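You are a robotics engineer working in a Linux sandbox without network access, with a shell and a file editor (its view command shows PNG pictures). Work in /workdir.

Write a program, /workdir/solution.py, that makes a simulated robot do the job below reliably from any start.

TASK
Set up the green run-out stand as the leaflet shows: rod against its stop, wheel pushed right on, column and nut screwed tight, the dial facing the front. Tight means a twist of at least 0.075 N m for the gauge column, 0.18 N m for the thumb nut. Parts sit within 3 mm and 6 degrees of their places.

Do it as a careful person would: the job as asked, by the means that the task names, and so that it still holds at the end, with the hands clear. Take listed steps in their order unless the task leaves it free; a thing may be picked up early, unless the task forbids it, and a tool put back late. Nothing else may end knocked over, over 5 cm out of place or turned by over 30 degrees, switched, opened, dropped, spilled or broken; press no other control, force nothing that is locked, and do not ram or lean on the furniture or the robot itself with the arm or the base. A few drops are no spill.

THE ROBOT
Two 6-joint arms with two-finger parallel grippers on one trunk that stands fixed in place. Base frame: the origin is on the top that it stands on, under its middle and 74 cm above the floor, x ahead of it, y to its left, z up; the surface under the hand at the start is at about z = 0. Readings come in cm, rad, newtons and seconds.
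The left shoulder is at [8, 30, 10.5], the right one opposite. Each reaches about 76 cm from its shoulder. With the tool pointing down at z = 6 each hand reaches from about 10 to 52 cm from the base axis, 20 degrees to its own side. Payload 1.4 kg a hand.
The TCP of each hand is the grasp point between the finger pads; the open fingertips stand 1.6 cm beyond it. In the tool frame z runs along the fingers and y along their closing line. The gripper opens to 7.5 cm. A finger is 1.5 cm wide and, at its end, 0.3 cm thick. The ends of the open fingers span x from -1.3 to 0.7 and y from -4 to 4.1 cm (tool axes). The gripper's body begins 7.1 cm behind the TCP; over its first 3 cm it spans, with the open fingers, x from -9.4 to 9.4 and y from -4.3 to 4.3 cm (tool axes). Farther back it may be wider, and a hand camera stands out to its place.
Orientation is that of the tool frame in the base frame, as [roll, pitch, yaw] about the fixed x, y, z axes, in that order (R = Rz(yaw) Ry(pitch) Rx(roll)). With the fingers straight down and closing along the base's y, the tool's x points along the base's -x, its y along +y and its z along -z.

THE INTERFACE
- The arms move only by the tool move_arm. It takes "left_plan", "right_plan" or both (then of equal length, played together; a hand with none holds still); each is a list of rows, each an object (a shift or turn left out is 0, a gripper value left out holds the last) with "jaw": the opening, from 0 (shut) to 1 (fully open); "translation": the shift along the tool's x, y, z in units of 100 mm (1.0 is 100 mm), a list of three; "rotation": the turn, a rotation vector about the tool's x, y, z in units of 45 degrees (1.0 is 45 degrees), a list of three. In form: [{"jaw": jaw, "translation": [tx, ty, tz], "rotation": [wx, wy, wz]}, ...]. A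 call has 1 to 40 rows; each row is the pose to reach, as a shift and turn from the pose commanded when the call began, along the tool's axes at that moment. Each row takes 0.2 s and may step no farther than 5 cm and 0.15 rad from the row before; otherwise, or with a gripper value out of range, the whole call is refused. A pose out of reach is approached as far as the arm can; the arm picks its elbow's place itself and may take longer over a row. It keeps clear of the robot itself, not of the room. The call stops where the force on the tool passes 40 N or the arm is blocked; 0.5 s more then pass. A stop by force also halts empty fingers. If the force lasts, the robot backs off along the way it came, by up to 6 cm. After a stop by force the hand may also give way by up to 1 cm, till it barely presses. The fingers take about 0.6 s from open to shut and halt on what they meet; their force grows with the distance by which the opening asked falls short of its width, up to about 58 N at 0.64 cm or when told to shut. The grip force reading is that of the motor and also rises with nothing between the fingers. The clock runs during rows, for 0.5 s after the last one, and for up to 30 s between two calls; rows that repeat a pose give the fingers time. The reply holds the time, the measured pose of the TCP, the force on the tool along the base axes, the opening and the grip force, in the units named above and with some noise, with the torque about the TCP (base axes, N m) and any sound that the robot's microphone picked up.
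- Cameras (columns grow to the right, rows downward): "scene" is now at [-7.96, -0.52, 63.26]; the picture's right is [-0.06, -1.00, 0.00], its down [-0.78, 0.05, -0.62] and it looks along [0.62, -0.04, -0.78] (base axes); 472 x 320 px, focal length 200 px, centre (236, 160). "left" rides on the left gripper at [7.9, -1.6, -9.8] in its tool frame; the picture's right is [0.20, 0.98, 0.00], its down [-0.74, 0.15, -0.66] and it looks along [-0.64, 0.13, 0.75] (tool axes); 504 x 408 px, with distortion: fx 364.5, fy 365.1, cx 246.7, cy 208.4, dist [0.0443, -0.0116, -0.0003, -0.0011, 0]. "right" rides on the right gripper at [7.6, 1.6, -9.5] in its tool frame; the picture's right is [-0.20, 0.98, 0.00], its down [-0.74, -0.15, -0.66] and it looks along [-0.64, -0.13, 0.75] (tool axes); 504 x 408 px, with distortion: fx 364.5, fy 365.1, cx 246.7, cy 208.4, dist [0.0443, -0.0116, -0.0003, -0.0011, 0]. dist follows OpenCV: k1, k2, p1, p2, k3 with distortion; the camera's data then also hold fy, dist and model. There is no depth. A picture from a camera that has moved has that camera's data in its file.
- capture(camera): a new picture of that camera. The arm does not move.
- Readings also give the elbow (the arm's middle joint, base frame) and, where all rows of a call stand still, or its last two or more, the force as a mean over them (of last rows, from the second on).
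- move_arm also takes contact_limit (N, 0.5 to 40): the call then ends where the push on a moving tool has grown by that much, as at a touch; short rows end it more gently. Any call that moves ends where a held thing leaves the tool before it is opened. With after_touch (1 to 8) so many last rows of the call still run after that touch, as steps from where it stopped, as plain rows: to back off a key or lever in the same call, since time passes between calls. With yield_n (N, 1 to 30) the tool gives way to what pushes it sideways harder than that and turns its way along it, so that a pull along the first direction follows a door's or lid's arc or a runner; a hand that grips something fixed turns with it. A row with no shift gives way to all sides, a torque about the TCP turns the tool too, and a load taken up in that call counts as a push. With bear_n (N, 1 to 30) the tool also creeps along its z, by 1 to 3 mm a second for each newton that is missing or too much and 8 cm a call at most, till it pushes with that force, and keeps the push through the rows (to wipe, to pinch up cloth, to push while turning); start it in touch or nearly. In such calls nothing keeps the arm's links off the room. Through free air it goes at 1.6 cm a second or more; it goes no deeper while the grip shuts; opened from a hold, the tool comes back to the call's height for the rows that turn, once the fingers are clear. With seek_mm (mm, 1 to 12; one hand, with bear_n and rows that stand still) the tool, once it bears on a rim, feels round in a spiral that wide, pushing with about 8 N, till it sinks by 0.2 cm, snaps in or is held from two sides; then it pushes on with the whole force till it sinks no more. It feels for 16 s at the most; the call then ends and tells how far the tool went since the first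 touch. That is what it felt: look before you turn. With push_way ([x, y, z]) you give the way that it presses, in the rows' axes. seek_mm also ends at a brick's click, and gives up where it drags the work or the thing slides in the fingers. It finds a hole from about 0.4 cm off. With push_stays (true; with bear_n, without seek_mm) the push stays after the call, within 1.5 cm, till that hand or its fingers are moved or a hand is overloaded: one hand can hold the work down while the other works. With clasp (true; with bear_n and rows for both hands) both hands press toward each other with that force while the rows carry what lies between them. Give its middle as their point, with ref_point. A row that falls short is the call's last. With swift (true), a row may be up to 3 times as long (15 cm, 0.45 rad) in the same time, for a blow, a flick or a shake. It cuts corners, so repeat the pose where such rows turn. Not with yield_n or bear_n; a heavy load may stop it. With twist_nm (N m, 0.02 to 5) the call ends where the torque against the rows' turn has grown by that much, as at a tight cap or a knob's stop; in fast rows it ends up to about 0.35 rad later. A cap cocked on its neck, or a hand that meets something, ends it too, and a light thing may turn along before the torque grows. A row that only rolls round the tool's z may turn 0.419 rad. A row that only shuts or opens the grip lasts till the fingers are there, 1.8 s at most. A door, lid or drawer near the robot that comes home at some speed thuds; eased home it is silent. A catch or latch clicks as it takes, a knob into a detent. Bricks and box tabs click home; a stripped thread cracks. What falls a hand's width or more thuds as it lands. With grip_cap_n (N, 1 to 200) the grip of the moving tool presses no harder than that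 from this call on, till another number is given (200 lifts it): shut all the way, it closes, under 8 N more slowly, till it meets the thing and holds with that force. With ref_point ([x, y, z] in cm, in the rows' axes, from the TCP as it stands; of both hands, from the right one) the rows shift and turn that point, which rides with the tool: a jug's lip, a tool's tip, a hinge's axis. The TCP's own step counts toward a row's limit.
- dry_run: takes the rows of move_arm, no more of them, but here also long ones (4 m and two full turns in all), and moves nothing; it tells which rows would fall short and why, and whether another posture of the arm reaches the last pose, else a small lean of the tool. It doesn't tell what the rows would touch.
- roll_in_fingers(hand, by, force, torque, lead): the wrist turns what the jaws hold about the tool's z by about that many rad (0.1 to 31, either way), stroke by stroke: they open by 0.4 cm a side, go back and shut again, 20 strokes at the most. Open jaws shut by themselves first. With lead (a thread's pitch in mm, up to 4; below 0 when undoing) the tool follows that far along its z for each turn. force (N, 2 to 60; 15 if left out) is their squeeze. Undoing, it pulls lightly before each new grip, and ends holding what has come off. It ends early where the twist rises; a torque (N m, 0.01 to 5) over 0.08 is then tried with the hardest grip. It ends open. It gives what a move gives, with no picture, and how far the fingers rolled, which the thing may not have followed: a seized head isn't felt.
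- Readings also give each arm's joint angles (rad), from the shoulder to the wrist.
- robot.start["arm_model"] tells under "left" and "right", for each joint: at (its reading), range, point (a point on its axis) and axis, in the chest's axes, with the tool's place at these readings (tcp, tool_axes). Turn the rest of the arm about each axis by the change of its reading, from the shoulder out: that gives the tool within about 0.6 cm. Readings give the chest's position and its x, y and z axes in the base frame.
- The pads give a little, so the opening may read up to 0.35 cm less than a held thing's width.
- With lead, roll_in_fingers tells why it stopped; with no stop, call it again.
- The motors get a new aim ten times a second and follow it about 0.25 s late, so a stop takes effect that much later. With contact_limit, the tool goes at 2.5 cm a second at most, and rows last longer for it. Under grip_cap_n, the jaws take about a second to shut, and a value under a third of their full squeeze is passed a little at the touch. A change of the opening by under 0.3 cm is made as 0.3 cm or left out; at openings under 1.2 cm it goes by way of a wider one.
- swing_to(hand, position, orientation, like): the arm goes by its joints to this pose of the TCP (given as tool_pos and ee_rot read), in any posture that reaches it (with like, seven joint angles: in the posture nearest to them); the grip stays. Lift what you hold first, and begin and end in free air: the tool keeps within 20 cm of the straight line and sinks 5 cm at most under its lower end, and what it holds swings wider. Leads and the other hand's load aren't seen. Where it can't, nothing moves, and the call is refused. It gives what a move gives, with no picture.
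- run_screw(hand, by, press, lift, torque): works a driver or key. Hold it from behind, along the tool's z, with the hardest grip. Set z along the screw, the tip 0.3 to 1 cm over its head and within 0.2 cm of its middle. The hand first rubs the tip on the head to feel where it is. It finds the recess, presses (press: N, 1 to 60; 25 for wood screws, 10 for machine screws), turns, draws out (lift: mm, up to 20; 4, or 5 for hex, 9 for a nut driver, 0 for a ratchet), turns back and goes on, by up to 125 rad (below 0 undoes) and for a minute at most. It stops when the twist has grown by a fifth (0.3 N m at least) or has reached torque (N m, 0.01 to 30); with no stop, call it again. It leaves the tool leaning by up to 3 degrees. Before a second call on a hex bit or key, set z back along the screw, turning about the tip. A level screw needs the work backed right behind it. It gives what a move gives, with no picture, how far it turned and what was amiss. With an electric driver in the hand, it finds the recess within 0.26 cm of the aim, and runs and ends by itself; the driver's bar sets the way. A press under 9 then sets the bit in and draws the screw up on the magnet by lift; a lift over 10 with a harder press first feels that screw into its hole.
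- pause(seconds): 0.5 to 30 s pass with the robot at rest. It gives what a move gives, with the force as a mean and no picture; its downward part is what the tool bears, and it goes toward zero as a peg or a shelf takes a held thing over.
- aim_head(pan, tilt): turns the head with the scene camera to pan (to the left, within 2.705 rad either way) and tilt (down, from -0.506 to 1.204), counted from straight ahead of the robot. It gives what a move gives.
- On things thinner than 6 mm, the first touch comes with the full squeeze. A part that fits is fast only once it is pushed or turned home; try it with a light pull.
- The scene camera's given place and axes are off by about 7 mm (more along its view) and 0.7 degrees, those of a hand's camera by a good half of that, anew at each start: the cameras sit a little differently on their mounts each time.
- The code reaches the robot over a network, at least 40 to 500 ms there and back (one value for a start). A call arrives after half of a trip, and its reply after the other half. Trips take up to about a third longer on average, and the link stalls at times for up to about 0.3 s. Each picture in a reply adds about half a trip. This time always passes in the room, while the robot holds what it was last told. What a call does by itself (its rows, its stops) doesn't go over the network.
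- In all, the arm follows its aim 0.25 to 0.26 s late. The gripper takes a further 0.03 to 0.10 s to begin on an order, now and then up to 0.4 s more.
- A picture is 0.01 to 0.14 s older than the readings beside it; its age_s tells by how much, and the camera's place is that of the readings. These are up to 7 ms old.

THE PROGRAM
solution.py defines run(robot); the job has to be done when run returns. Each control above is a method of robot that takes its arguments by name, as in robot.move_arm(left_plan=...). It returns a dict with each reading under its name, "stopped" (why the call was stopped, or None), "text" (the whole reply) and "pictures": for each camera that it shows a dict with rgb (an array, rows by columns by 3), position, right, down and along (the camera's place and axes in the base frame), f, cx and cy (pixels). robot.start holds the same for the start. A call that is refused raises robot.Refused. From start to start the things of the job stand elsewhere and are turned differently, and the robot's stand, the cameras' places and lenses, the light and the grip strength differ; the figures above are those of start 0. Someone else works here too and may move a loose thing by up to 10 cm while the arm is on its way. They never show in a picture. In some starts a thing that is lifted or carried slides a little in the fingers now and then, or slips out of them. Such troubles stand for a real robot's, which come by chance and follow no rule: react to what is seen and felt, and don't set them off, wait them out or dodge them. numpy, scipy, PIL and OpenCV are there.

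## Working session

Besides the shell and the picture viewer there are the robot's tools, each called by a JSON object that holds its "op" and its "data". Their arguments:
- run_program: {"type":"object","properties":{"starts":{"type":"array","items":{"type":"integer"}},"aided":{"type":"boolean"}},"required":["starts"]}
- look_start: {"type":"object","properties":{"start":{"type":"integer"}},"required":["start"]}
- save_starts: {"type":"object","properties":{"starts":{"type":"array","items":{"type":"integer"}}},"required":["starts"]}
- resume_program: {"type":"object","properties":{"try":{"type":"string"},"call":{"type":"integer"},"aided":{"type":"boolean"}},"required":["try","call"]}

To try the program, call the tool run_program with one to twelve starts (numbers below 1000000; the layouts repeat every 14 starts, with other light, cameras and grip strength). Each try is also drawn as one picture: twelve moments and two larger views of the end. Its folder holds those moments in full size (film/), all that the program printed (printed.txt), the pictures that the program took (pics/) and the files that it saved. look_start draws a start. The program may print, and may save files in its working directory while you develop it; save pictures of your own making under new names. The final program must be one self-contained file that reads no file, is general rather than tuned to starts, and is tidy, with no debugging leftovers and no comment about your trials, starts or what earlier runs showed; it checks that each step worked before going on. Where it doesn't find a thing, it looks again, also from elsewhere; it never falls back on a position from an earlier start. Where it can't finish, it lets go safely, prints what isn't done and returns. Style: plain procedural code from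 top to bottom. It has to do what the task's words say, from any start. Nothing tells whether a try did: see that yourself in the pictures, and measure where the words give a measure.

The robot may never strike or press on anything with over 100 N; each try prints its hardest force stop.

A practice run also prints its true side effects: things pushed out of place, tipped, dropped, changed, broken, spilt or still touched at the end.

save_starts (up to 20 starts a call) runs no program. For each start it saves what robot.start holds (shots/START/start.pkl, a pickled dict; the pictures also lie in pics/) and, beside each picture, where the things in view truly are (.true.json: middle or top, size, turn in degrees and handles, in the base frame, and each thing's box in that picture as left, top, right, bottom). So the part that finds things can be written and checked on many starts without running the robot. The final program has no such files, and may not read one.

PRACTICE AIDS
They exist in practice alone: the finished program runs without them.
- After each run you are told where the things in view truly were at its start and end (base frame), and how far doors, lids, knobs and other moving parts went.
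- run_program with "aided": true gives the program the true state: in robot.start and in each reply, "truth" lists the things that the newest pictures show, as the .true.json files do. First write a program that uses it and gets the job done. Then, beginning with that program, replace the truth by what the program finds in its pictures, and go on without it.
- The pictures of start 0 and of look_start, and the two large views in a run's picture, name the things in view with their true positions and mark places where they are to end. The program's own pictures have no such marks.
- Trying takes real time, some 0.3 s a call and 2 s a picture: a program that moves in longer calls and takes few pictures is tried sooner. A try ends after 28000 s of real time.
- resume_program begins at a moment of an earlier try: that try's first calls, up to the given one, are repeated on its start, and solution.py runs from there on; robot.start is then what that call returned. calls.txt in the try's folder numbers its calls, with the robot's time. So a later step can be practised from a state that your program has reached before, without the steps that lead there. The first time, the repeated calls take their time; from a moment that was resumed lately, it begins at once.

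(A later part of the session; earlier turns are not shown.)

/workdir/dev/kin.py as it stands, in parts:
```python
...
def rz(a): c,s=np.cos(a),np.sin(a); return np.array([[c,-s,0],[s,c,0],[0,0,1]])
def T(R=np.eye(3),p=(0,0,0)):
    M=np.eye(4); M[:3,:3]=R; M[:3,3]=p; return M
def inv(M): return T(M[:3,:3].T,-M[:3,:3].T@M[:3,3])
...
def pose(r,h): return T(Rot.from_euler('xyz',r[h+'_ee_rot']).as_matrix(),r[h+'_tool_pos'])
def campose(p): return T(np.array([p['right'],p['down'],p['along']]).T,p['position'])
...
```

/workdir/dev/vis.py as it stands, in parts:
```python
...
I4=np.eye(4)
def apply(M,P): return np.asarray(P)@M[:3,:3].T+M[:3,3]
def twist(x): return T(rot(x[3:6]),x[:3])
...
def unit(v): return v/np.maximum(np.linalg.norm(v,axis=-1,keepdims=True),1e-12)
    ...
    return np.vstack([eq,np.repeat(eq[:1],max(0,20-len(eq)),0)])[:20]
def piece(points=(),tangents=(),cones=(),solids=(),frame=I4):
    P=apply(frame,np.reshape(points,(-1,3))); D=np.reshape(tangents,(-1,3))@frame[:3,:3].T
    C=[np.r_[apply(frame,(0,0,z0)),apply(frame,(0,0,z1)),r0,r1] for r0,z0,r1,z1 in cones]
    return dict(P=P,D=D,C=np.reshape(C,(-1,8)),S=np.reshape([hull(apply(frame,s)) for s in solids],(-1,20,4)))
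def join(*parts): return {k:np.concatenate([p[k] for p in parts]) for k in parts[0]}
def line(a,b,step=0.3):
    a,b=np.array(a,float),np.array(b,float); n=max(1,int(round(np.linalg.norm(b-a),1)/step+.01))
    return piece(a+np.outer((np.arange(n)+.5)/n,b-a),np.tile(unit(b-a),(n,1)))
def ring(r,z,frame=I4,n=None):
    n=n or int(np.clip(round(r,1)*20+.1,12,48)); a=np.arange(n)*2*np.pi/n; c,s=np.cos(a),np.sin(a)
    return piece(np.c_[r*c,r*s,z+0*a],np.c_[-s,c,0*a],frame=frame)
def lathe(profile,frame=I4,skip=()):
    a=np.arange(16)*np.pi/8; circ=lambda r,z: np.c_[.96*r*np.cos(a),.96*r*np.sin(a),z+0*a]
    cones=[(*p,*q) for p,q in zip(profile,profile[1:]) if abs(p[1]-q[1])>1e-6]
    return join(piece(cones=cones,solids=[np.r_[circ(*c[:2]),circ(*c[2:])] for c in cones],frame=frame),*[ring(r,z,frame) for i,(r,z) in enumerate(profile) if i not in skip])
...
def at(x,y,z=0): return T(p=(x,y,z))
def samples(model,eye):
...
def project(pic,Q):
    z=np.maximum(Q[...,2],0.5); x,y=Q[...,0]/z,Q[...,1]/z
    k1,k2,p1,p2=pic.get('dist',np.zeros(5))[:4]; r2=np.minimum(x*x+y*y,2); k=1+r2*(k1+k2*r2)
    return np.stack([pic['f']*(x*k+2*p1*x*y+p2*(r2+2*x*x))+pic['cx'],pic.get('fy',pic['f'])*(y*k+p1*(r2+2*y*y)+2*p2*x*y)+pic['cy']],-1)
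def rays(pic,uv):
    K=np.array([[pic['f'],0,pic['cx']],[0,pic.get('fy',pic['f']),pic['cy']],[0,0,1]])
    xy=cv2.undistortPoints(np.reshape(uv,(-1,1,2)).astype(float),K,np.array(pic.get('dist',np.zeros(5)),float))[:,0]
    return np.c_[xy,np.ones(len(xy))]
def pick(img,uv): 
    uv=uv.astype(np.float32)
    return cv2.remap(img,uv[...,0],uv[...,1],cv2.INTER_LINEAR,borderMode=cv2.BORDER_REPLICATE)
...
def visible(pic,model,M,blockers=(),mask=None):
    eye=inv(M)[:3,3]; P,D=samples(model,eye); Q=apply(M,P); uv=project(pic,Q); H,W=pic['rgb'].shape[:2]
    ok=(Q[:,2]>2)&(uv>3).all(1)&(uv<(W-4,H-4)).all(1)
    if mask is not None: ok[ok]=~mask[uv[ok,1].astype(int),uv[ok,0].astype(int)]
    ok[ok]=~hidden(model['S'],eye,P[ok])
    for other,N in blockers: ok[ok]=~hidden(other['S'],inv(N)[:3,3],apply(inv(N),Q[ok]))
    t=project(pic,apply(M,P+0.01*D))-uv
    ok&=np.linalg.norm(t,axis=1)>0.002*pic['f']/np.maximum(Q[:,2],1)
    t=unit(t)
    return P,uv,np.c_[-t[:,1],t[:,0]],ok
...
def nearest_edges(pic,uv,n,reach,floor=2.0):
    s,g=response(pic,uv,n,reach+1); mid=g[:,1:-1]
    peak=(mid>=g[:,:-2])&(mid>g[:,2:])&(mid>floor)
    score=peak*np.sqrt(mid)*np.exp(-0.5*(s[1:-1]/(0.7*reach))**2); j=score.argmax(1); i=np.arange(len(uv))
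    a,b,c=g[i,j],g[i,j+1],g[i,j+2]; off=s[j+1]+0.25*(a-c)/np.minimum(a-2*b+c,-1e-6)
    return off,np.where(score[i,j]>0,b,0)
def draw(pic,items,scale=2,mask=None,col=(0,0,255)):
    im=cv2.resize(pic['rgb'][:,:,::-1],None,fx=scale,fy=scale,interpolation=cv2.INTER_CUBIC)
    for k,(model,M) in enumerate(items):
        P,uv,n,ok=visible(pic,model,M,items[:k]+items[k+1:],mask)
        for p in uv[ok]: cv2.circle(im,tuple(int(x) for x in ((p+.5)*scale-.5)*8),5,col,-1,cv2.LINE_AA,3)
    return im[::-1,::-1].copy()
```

View /workdir/tmp/a.png

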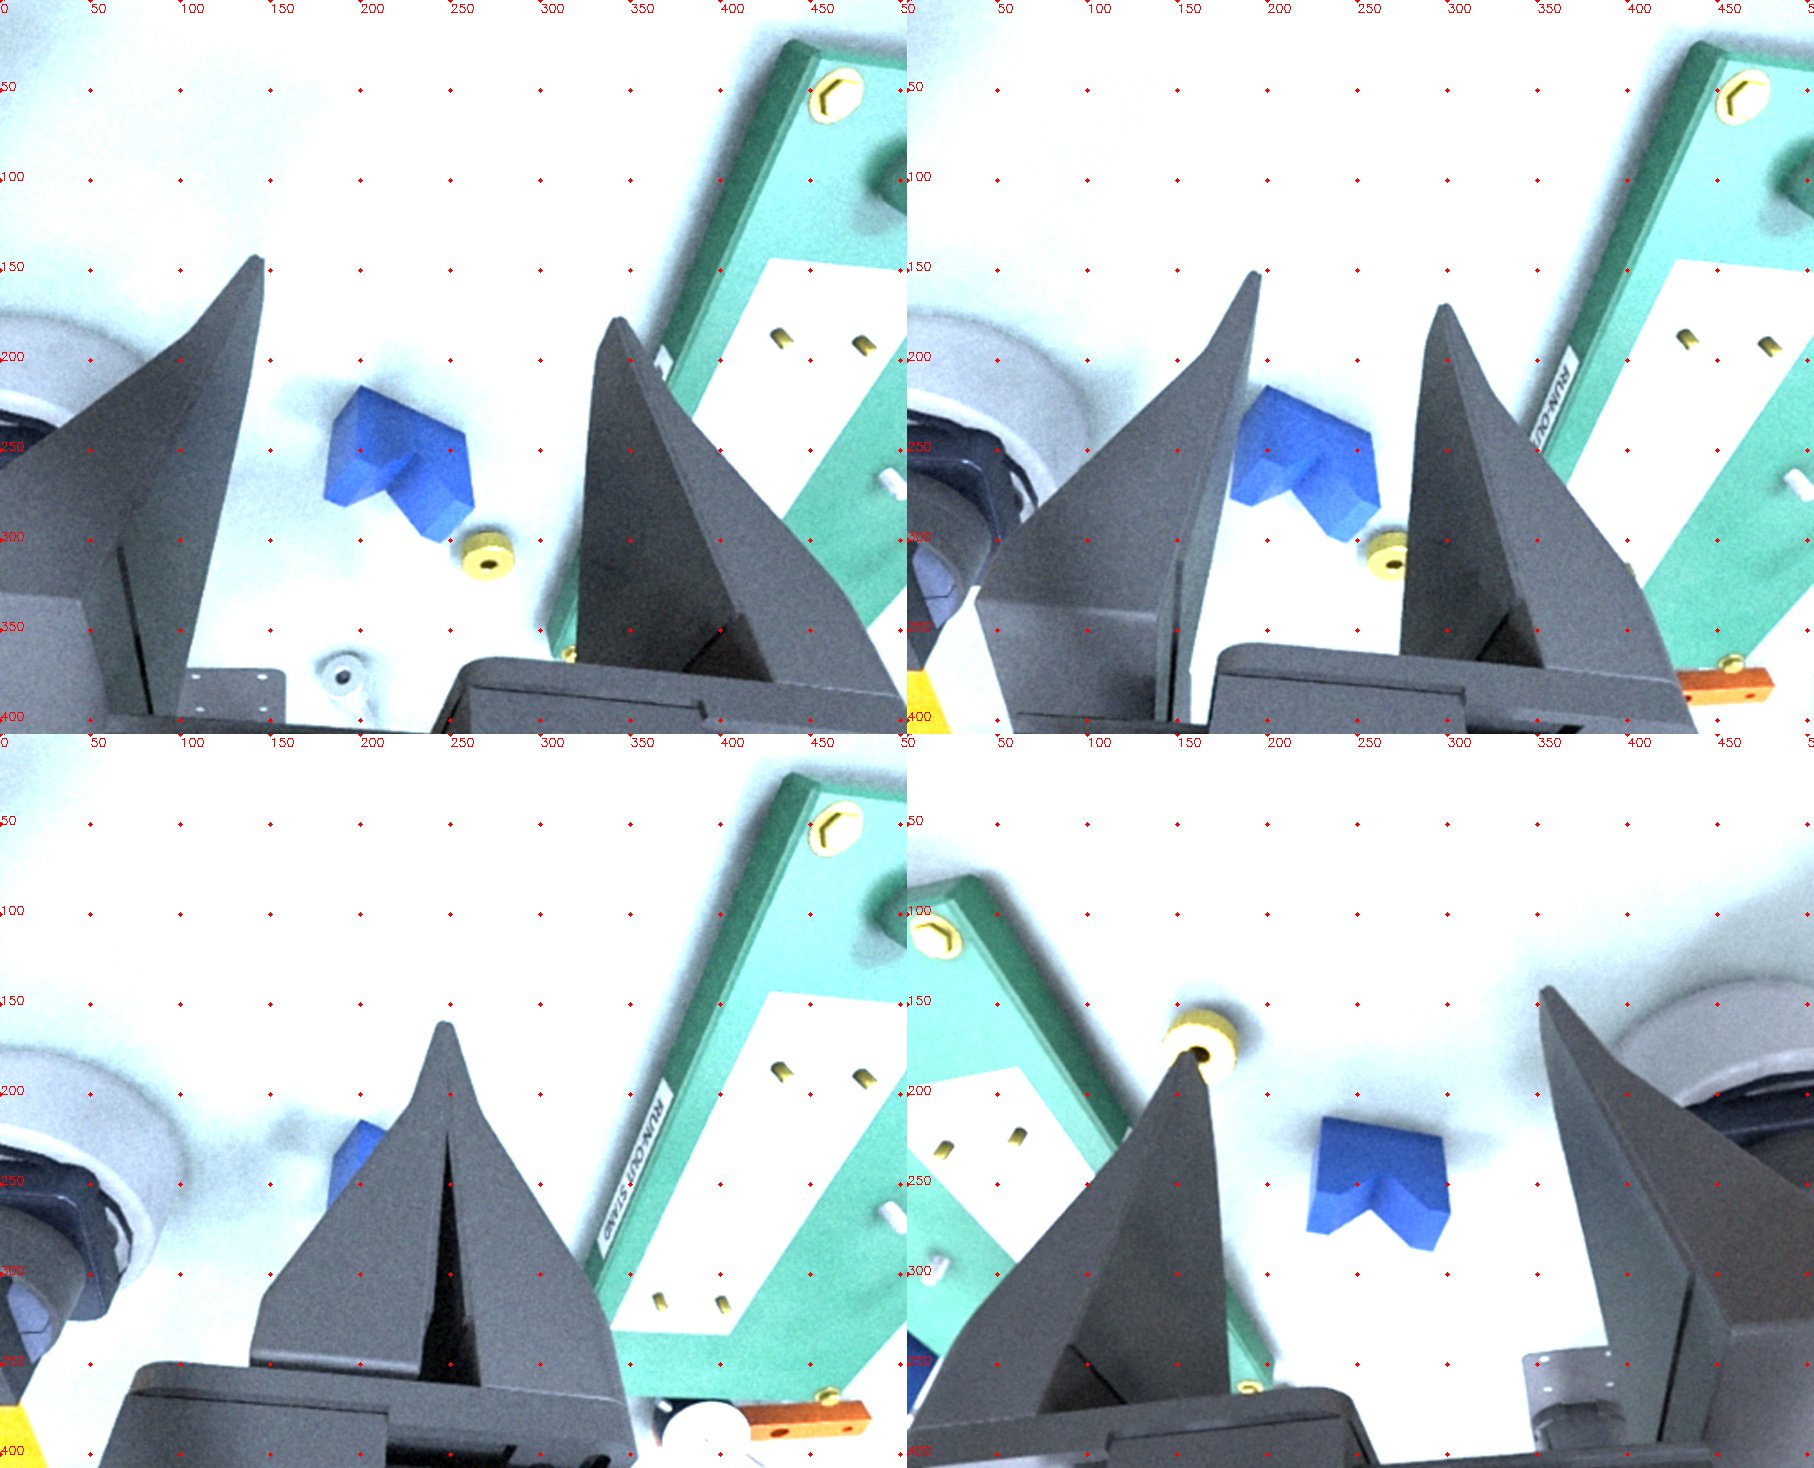

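```bash
cd /workdir; cat > tmp/fing2.py <<'E'
import sys; sys.path.insert(0,'/workdir/dev')
from vis import *; import pickle
np.set_printoptions(precision=2,suppress=True,linewidth=160)
S=pickle.load(open('/workdir/runs/005_start7/shots.pkl','rb'))
s=S[4]; mt=inv(pose(s['read'],'left'))@campose(s['pic'])
def tri(obs):
    A=np.zeros((3,3)); b=np.zeros(3); L=[]
    for (u,v),w,side in obs:
        d=unit(mt[:3,:3]@rays(s['pic'],[u,v])[0]); o=mt[:3,3]-[0,side*w/2,0]
        if side<0: d=d*[1,-1,1]; o=o*[1,-1,1]
        Pm=np.eye(3)-np.outer(d,d); A+=Pm; b+=Pm@o; L.append((Pm,o))
    x=np.linalg.solve(A,b); return x,np.array([np.linalg.norm(Pm@(x-o)) for Pm,o in L])
print('tip',tri([((141.5,142),7.5,-1),((192.5,151),3.81,-1),((344,176),7.5,1),((298,168.5),3.81,1)]))
print('kink',tri([((106,185),7.5,-1),((167,196),3.81,-1),((227,208),0,-1),((384,230),7.5,1),((326,219),3.81,1),((268,212),0,1)]))
print('inner far kink',tri([((146.5,166),7.5,-1),((331,196),7.5,1),((288,190),3.81,1)]))
print('root inner near',tri([((45,333),7.5,-1),((138,341),3.81,-1)]))
print('root outer near',tri([((38,333),3.81,-1),((139,343),0,-1)]))
print('outer knee',tri([((463,322),7.5,1),((395,312),3.81,1),((322,300),0,1)]))
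print('far inner',tri([((320,369),7.5,1),((274,363),3.81,1)]), tri([((98,395),7.5,-1),((156,402),3.81,-1)]))
print('plate corner',tri([((262,367),7.5,1),((181,358),3.81,1),((86,350),0,1)]))
def onplane(u,v,y):
    d=mt[:3,:3]@rays(s['pic'],[u,v])[0]; return mt[:3,3]+d*(y-mt[1,3])/d[1]
for uv in ((331,196),(326,260),(320,369),(346,190),(375,260),(405,340)): print(uv,onplane(*uv,3.75))
E
python3 tmp/fing2.py; python3 - <<'E'
import pickle,cv2,numpy as np
S=pickle.load(open('/workdir/runs/005_start7/shots.pkl','rb'))
ims=[]
for i in range(10,16):
    im=S[i]['pic']['rgb'][::-1,::-1,::-1][0:200,150:350]/255.
    ims.append(cv2.resize((im**0.6*255).astype(np.uint8),None,fx=3,fy=3,interpolation=cv2.INTER_CUBIC))
cv2.imwrite('/workdir/tmp/a.png',np.vstack([np.hstack(ims[:3]),np.hstack(ims[3:])]))
E
```

```text
tip (array([0.33, 0.18, 1.95]), array([0.04, 0.02, 0.04, 0.04]))
kink (array([ 0.71,  0.62, -1.34]), array([0.09, 0.01, 0.11, 0.09, 0.07, 0.02]))
inner far kink (array([-0.61, -0.02,  1.78]), array([0.01, 0.03, 0.03]))
root inner near (array([ 0.37,  0.46, -5.8 ]), array([0.01, 0.01]))
root outer near (array([ 0.73,  2.3 , -6.02]), array([0.01, 0.01]))
outer knee (array([ 0.92,  1.75, -4.61]), array([0.03, 0.01, 0.04]))
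far inner (array([-5.23,  0.32, -3.13]), array([0.02, 0.02])) (array([-5.07, -0.01, -4.83]), array([0.04, 0.04]))
plate corner (array([ 0.19, -3.35, -5.99]), array([0.02, 0.03, 0.02]))
(331, 196) [-0.63  3.75  1.86]
(326, 260) [-2.24  3.75 -0.23]
(320, 369) [-4.5   3.75 -3.52]
(346, 190) [0.47 3.75 0.89]
(375, 260) [ 0.72  3.75 -2.75]
(405, 340) [ 0.78  3.75 -5.28]
```

View /workdir/tmp/a.png

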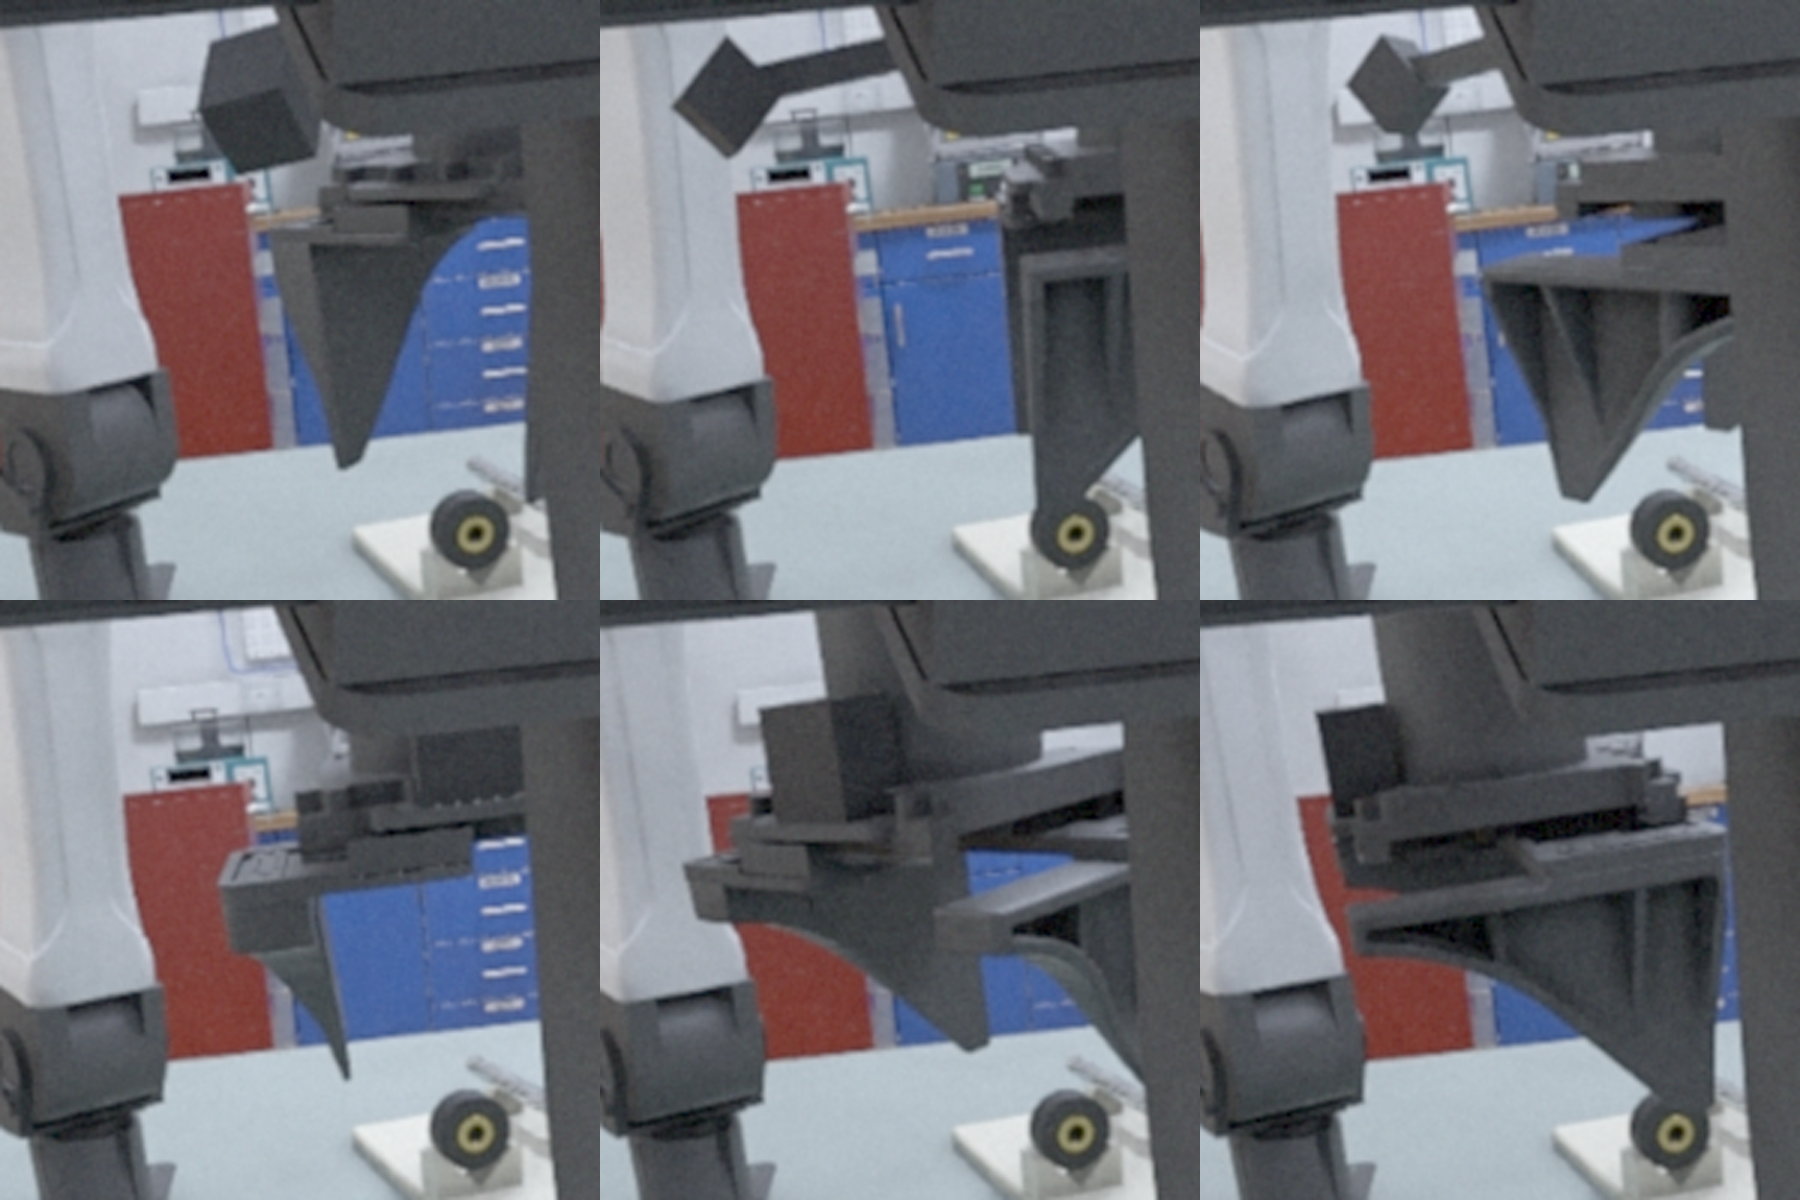

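```bash
cd /workdir; python3 - <<'E'
import pickle,cv2,numpy as np
S=pickle.load(open('/workdir/runs/004_start6/shots.pkl','rb')); S2=pickle.load(open('/workdir/runs/005_start7/shots.pkl','rb'))
def c(s,x,y,w=100,k=4.8):
    return cv2.resize(s['pic']['rgb'][::-1,::-1,::-1][y:y+w,x:x+w],(480,480),interpolation=cv2.INTER_CUBIC)
col=[s for s in S2 if s['tag'] in('gauge column','thumb nut')]
print([s['tag'] for s in col],len(S2))
a=[c(S[1],0,300),c(S[1],20,240),c(S[1],120,230),c(S[1],160,95,130),c(S[6],0,110),c(S[5],240,60,140),c(S[16],40,290,118),c(S[1],404,260)]
b=[c(s,150,170,220) for s in col[:8]]
while len(b)<4: b.append(a[0]*0)
cv2.imwrite('/workdir/tmp/a.png',np.vstack([np.hstack(a[:4]),np.hstack(a[4:]),np.hstack(b[:4])]))
E
```

```text
[] 52
```

View /workdir/tmp/a.png

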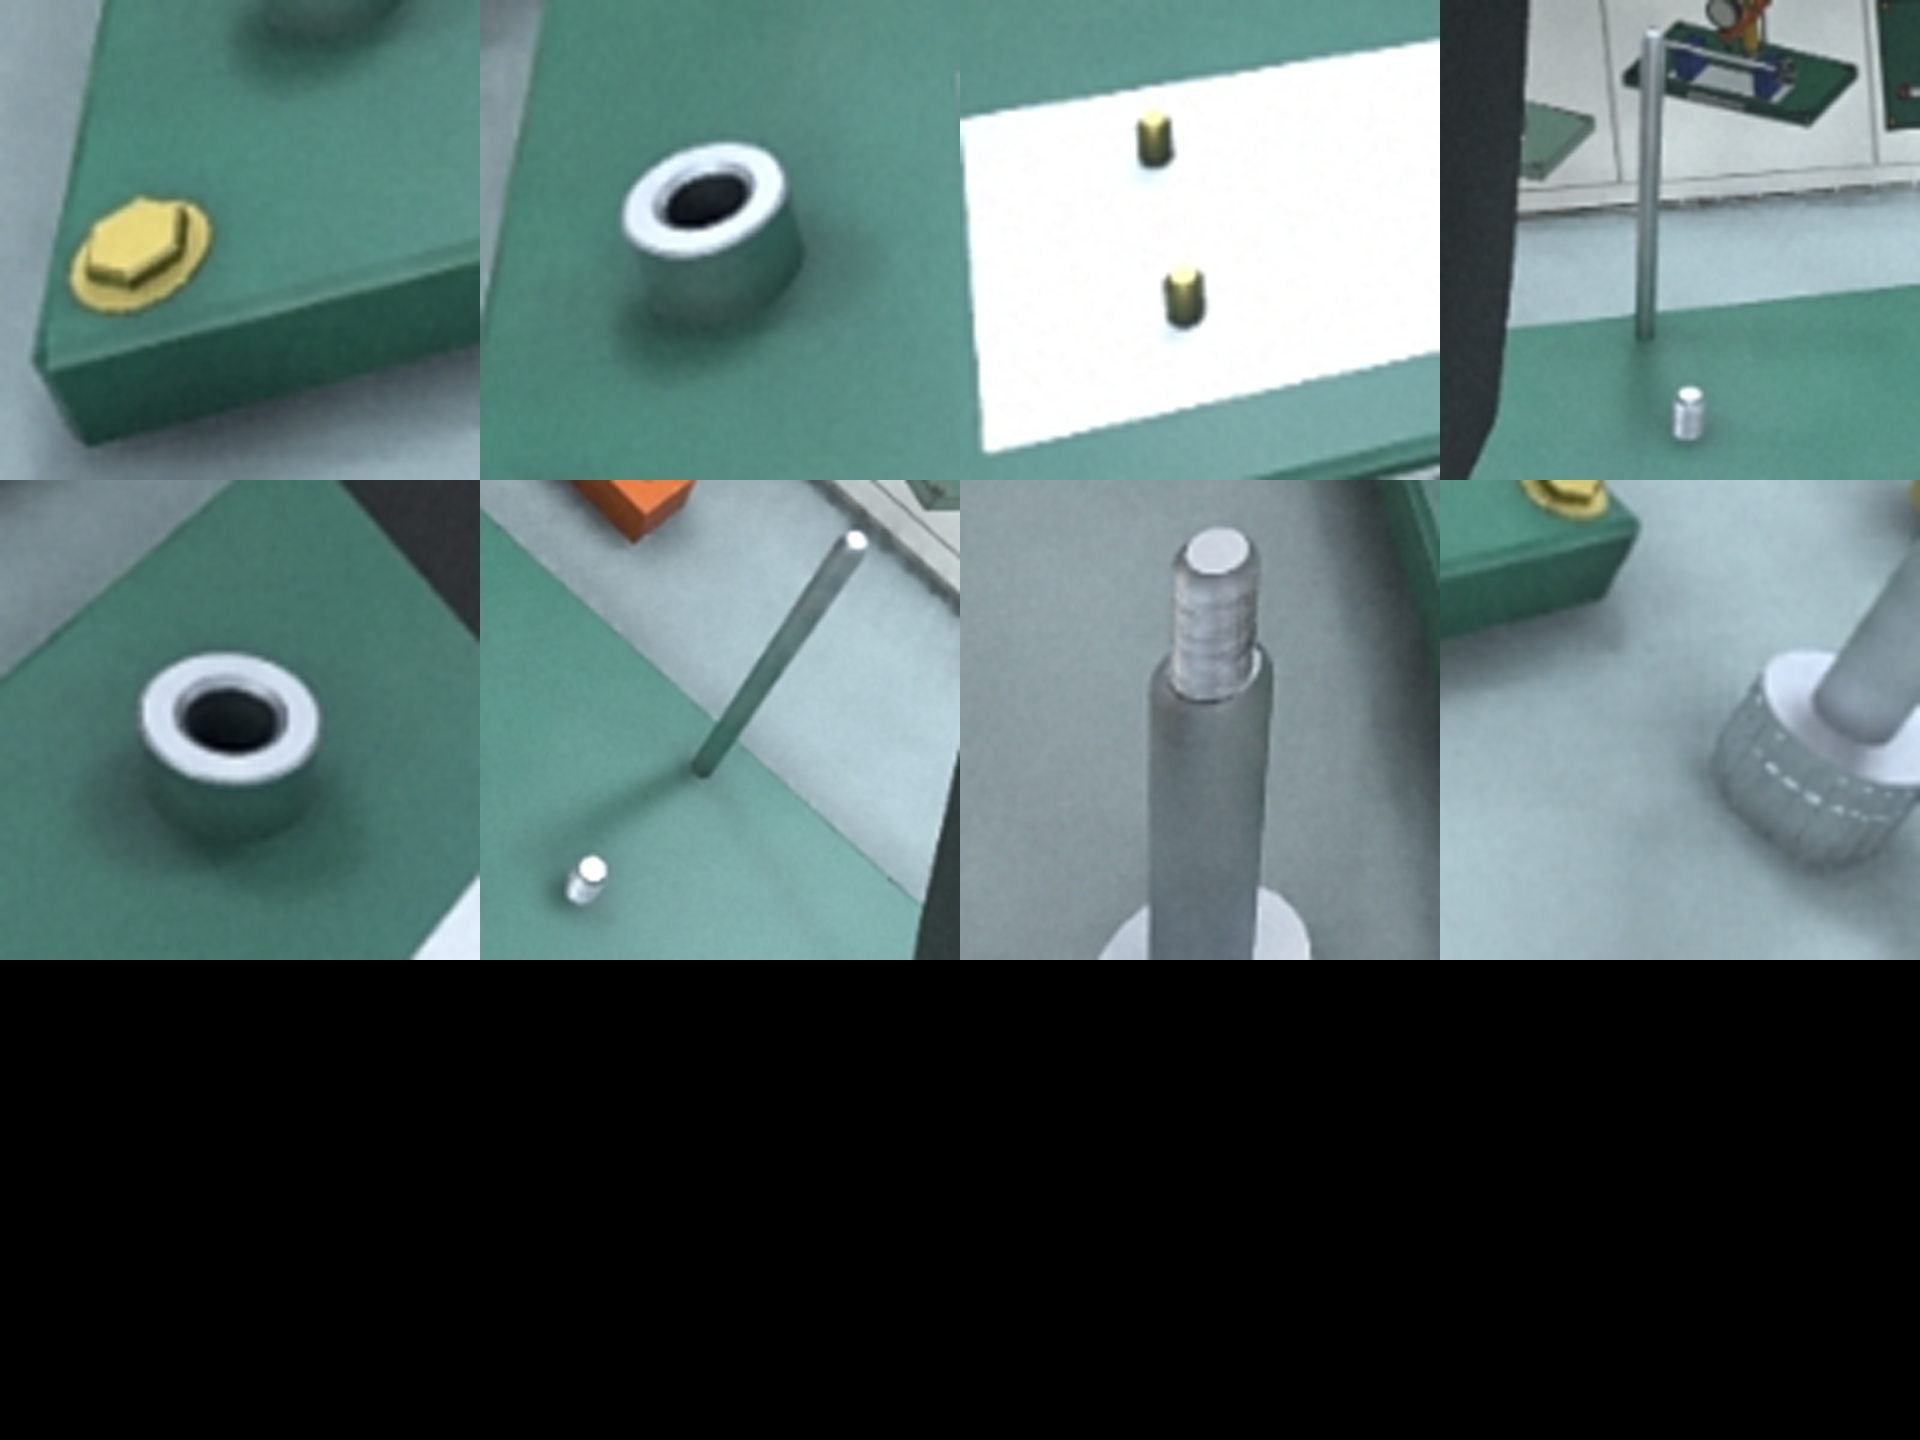

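```bash
cd /workdir/dev; python3 - <<'E'
s=open('vis.py').read()
s=s.replace("def piece(points=(),tangents=(),cones=(),solids=(),frame=I4):","def piece(points=(),tangents=(),cones=(),solids=(),frame=I4,faces=np.zeros(6)):")
s=s.replace("return dict(P=P,D=D,","return dict(P=P,D=D,F=np.tile(faces,(len(P),1)),")
s=s.replace("def line(a,b,step=0.3):","def line(a,b,step=0.3,faces=np.zeros(6)):").replace("np.tile(unit(b-a),(n,1)))\ndef ring","np.tile(unit(b-a),(n,1)),faces=faces)\ndef ring")
s=s.replace("    if mask is not None: ok[ok]","    v=model['P']-eye; ok[:len(v)]&=(v*model['F'][:,:3]).sum(1)*(v*model['F'][:,3:]).sum(1)<=0\n    if mask is not None: ok[ok]")
s+='''
def slab(x0,x1,y0,y1,z0,z1,c,step=.6):
    mid=np.array([x0+x1,y0+y1,0])/2; a,b=(x1-x0)/2,(y1-y0)/2; up=np.array([0,0,1.]); L=[]; pts=[]
    for n,d,e in (((1,0,0),a,b),((-1,0,0),a,b),((0,1,0),b,a),((0,-1,0),b,a)):
        n=np.array(n,float); t=np.cross(up,n)*(e-c)
        for out,z,f in ((d-c,z1,np.r_[up,n+up]),(d,z1-c,np.r_[n+up,n]),(d,z0+c,np.r_[n,n-up])):
            p=mid+out*n+z*up; L.append(line(p-t,p+t,step,f)); pts+=[p-t,p+t]
    return join(piece(solids=[np.array(pts)]),*L)
FINGER=np.array([(x,y,z) for z,xs,ys in ((1.6,(-.5,.45),(0,.3)),(-1.5,(-2.9,.8),(0,.62)),(-4.8,(-6,.95),(0,1.8)),(-6.3,(-9.4,.95),(0,2.3))) for x in xs for y in ys])
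def finger_mask(pic,mt,width,grow=6):
    m=np.zeros(pic['rgb'].shape[:2],np.uint8); m[345:]=1
    for s in (1,-1):
        uv=project(pic,apply(inv(mt),(FINGER+(0,width/2,0))*(1,s,1)))
        for k in range(0,12,4): cv2.fillConvexPoly(m,cv2.convexHull(uv[k:k+8].round().astype(np.int32)),1)
    return cv2.dilate(m,np.ones((2*grow+1,2*grow+1),np.uint8))>0
def fit(terms,x,sigma,reaches,x0=None):
    """terms: (pic, model, place(x) -> model in the camera, blockers, mask)"""
    x=np.array(x,float); x0=x.copy() if x0 is None else x0; W=np.diag(1/np.square(sigma)) if np.ndim(sigma)==1 else sigma
    for reach in reaches:
        found=[]; total=0
        for pic,model,place,blockers,mask in terms:
            P,uv,n,ok=visible(pic,model,place(x),blockers,mask); total+=ok.sum()
            if not ok.any(): continue
            P,uv,n=P[ok],uv[ok],n[ok]; off,g=nearest_edges(pic,uv,n,reach); k=g>0
            found.append((pic,place,P[k],uv[k]+off[k,None]*n[k],n[k],np.minimum(g[k]/8,1)))
        if not sum(len(f[2]) for f in found): return dict(x=x,H=0*W,good=0,total=total,rms=9)
        res=lambda x: np.concatenate([((project(pic,apply(place(x),P))-e)*n).sum(1) for pic,place,P,e,n,g in found])
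        g=np.concatenate([f[5] for f in found]); r=res(x)
        J=np.stack([(res(x+1e-4*d)-r)/1e-4 for d in np.eye(len(x))],1); dx=0*x
        for scale in (reach/2,reach/3,reach/4,reach/4,reach/5):
            w=g/(1+((r+J@dx)/max(scale,.5))**2)**2/max(reach/3,1)**2
            H=J.T@(J*w[:,None]); dx=-np.linalg.solve(H+W,J.T@(w*r)+W@(x-x0))
        x=x+dx; r=r+J@dx
    k=np.abs(r)<1
    return dict(x=x,H=H,good=int(k.sum()),total=int(total),rms=float(np.sqrt(np.mean(r[k]**2))) if k.any() else 9)
def hsv(pic):
    if 'hsv' not in pic: pic['hsv']=cv2.cvtColor(cv2.GaussianBlur(pic['rgb'],(0,0),.8).astype(np.float32)/255,cv2.COLOR_RGB2HSV)
    return pic['hsv']
def green(pic):
    h,s,v=hsv(pic).transpose(2,0,1); return (h>125)&(h<180)&(s>.25)&(v>.08)
def as_pic(pic,m):
    p={k:v for k,v in pic.items() if k not in('gx','gy','hsv')}; p['rgb']=np.repeat((m*150).astype(np.uint8)[...,None],3,2); return p
'''
open('vis.py','w').write(s)
E
cat > standba.py <<'E'
from vis import *; import pickle,sys
np.set_printoptions(precision=3,suppress=True,linewidth=170)
G0=dict(x0=-4.6,x1=12.6,y0=-16,y1=16,c=.2,z0=0,px=3.5,py=10,pz=2.21,dx=1.7,dy=7,dr=.25,dh=.75,dc=.12,by=13.7,br=1.1,bh=1.5,bb=.5,sx=6.6,sr=.4,sh=.9,gx=11.2,gr=.3,gh=8.8,wx0=-3.4,wx1=11.4,wy=14.8,wr=.9,wz=2.3)
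def stand(g,coarse=False):
    globals().update(g); Z=2.2
    L=[slab(x0,x1,y0,y1,z0,Z,c)]
    C=[(px,py,pz),(px,-py,pz),(-px,-py,pz),(-px,py,pz)]
    L+=[line(C[i],C[i-1],.4) for i in range(4)]
    if coarse: return join(*L)
    L+=[lathe([(dr,Z),(dr,Z+dh-dc),(dr-dc,Z+dh)],at(a*dx,b*dy),skip=(1,2)) for a in(1,-1) for b in (1,-1)]
    L+=[lathe([(br,Z),(br,Z+bh)],at(0,by),skip=(0,)),lathe([(sr,Z),(sr,Z+sh)],at(sx,0),skip=(1,)),lathe([(gr,Z),(gr,Z+gh-.2),(gr-.12,Z+gh)],at(gx,0),skip=(1,))]
    L+=[join(ring(wr,wz,at(a,b*wy)),piece(solids=[[(a+.6*np.cos(t),b*wy+.6*np.sin(t),z) for t in np.arange(6)*np.pi/3 for z in (2.2,2.8)]])) for a in (wx0,wx1) for b in (1,-1)]
    return join(*L)
def find(pic,C,mask,yaws=np.radians(np.arange(-24,25,3))):
    xs=np.arange(5,65,.5); ys=np.arange(-55,60,.5); X,Y=np.meshgrid(xs,ys,indexing='ij'); Q=apply(inv(C),np.stack([X,Y,0*X+2.2],-1))
    v=np.where(mask,0,green(pic)*2-1.).astype(np.float32); v[[0,-1]]=0; v[:,[0,-1]]=0
    o=pick(v,project(pic,Q))*(Q[...,2]>3); best=(-1e9,)
    u=np.arange(-44,45)*.5; A,B=np.meshgrid(u,u,indexing='ij')
    for a in yaws:
        x=np.cos(a)*A+np.sin(a)*B; y=-np.sin(a)*A+np.cos(a)*B
        t=np.where((abs(x)<3.5)&(abs(y)<10),-1,np.where((abs(x-4)<8.6)&(abs(y)<16),1,np.where((abs(x-4)<13)&(abs(y)<20),-.3,0))).astype(np.float32)
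        r=cv2.filter2D(o.astype(np.float32),-1,t,borderType=cv2.BORDER_CONSTANT); i,j=np.unravel_index(r.argmax(),r.shape)
        best=max(best,(r[i,j],xs[i],ys[j],a))
    return best[0],T(rz(best[3]),(best[1],best[2],0))
def track(s,model,cm):
    pic=s['pic']; h=s['cam']; C=campose(pic); mt=inv(pose(s['read'],h))@C
    mask=finger_mask(pic,mt,s['read'][h+'_grip_width'],10); sc,B=find(pic,C,mask); M=inv(C)@B
    sg=[3,3,3,.1,.1,.1]
    f=fit([(as_pic(pic,green(pic)),cm,lambda x:M@twist(x),(),mask)],np.zeros(6),sg,(20,14,10,6,4))
    f=fit([(pic,model,lambda x:M@twist(x),(),mask)],f['x'],sg,(5,3,2,2))
    return dict(s,mask=mask,M=M@twist(f['x']),f=f,sc=sc)
def ba(V,g,mk,keys,its=(3,2,2,2),sig=[3,3,3,.1,.1,.1],free=None):
    for reach in its:
        model=mk(g); pert=[mk(dict(g,**{k:g[k]+1e-3})) for k in keys]; A=np.eye(len(keys))*4.; b=np.zeros(len(keys)); keep=[]; rs=[]
        for v in V:
            pic,M=v['pic'],v['M']; P,uv,n,ok=visible(pic,model,M,v.get('blockers',()),v['mask']); idx=np.nonzero(ok)[0]
            off,gg=nearest_edges(pic,uv[ok],n[ok],reach); idx=idx[gg>0]; r=-off[gg>0]; w=np.minimum(gg[gg>0]/8,1)/(1+(r/max(reach/3,.6))**2)**2; eye=inv(M)[:3,3]; rs.append(r)
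            d=lambda M2,P2: ((project(pic,apply(M2,P2[idx]))-uv[idx])*n[idx]).sum(1)
            Jp=np.stack([d(M@twist(1e-4*e),P)/1e-4 for e in np.eye(6)],1); cols=[]
            for m in pert:
                P2=samples(m,eye)[0]; cols.append(d(M,P2)/1e-3 if len(P2)==len(P) else 0*r)
            Jg=np.stack(cols,1); Hp=np.linalg.inv(Jp.T@(Jp*w[:,None])+np.diag(1/np.square(sig))); Hx=Jp.T@(Jg*w[:,None]); bp=Jp.T@(w*r)
            A+=Jg.T@(Jg*w[:,None])-Hx.T@Hp@Hx; b+=Jg.T@(w*r)-Hx.T@Hp@bp; keep.append((Hp,Hx,bp))
        dg=-np.linalg.solve(A,b); g=dict(g,**{k:g[k]+x for k,x in zip(keys,dg)})
        for v,(Hp,Hx,bp) in zip(V,keep): v['M']=v['M']@twist(-Hp@(bp+Hx@dg)); v['H']=np.linalg.inv(Hp)
        print(reach,'med',np.median(np.abs(np.concatenate(rs))).round(3))
    print({k:round(float(v),3) for k,v in g.items()})
    return g
if __name__=='__main__':
    g=dict(G0); V=[]; model=stand(g); cm=stand(g,True)
    for run in ('004_start0','004_start6'):
        for s in pickle.load(open(f'/workdir/runs/{run}/shots.pkl','rb')):
            if s['tag']=='cal':
                v=track(s,model,cm); v['run']=run; V.append(v)
                for k in ('gx','gy','hsv'): v['pic'].pop(k,0)
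    print([round(v['f']['good']/v['f']['total'],2) for v in V])
    keys=[k for k in g if k not in('dy','dc','z0')]
    g=ba(V,g,stand,keys,(6,5,4,3,3,2,2))
    model=stand(g); ims=[draw(V[i]['pic'],[(model,V[i]['M'])],2,V[i]['mask']) for i in (3,18,33,52)]
    cv2.imwrite('/workdir/tmp/a.png',np.vstack([np.hstack(ims[:2]),np.hstack(ims[2:])]))
    for v in V:
        for k in ('gx','gy','hsv'): v['pic'].pop(k,0)
    pickle.dump((V,g),open('/workdir/tmp/stand.pkl','wb'))
E
time python3 standba.py
```

```text
[0.48, 0.54, 0.64, 0.51, 0.56, 0.51, 0.5, 0.51, 0.54, 0.52, 0.52, 0.49, 0.48, 0.54, 0.5, 0.54, 0.48, 0.43, 0.57, 0.54, 0.5, 0.45, 0.25, 0.6, 0.45, 0.58, 0.57, 0.57, 0.56, 0.47, 0.41, 0.57, 0.52, 0.37, 0.58, 0.49, 0.65, 0.49, 0.58, 0.41, 0.47, 0.53, 0.56, 0.53, 0.53, 0.58, 0.51, 0.61, 0.57, 0.58, 0.62, 0.41, 0.48, 0.51, 0.55, 0.53, 0.43, 0.58, 0.53, 0.64, 0.51, 0.42, 0.52, 0.53]
6 med 0.884
5 med 0.641
4 med 0.528
3 med 0.42
3 med 0.368
2 med 0.305
2 med 0.282
{'x0': -4.718, 'x1': 12.868, 'y0': -16.4, 'y1': 16.397, 'c': 0.137, 'z0': 0.0, 'px': 3.421, 'py': 10.009, 'pz': 2.119, 'dx': 1.702, 'dy': 7.0, 'dr': 0.296, 'dh': 0.718, 'dc': 0.12, 'by': 13.904, 'br': 1.073, 'bh': 1.463, 'bb': 0.5, 'sx': 6.966, 'sr': 0.363, 'sh': 0.9, 'gx': 11.546, 'gr': 0.288, 'gh': 9.043, 'wx0': -3.648, 'wx1': 11.811, 'wy': 15.3, 'wr': 0.766, 'wz': 2.334}
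real	0m16.743s
user	0m20.872s
sys	0m0.643s
```

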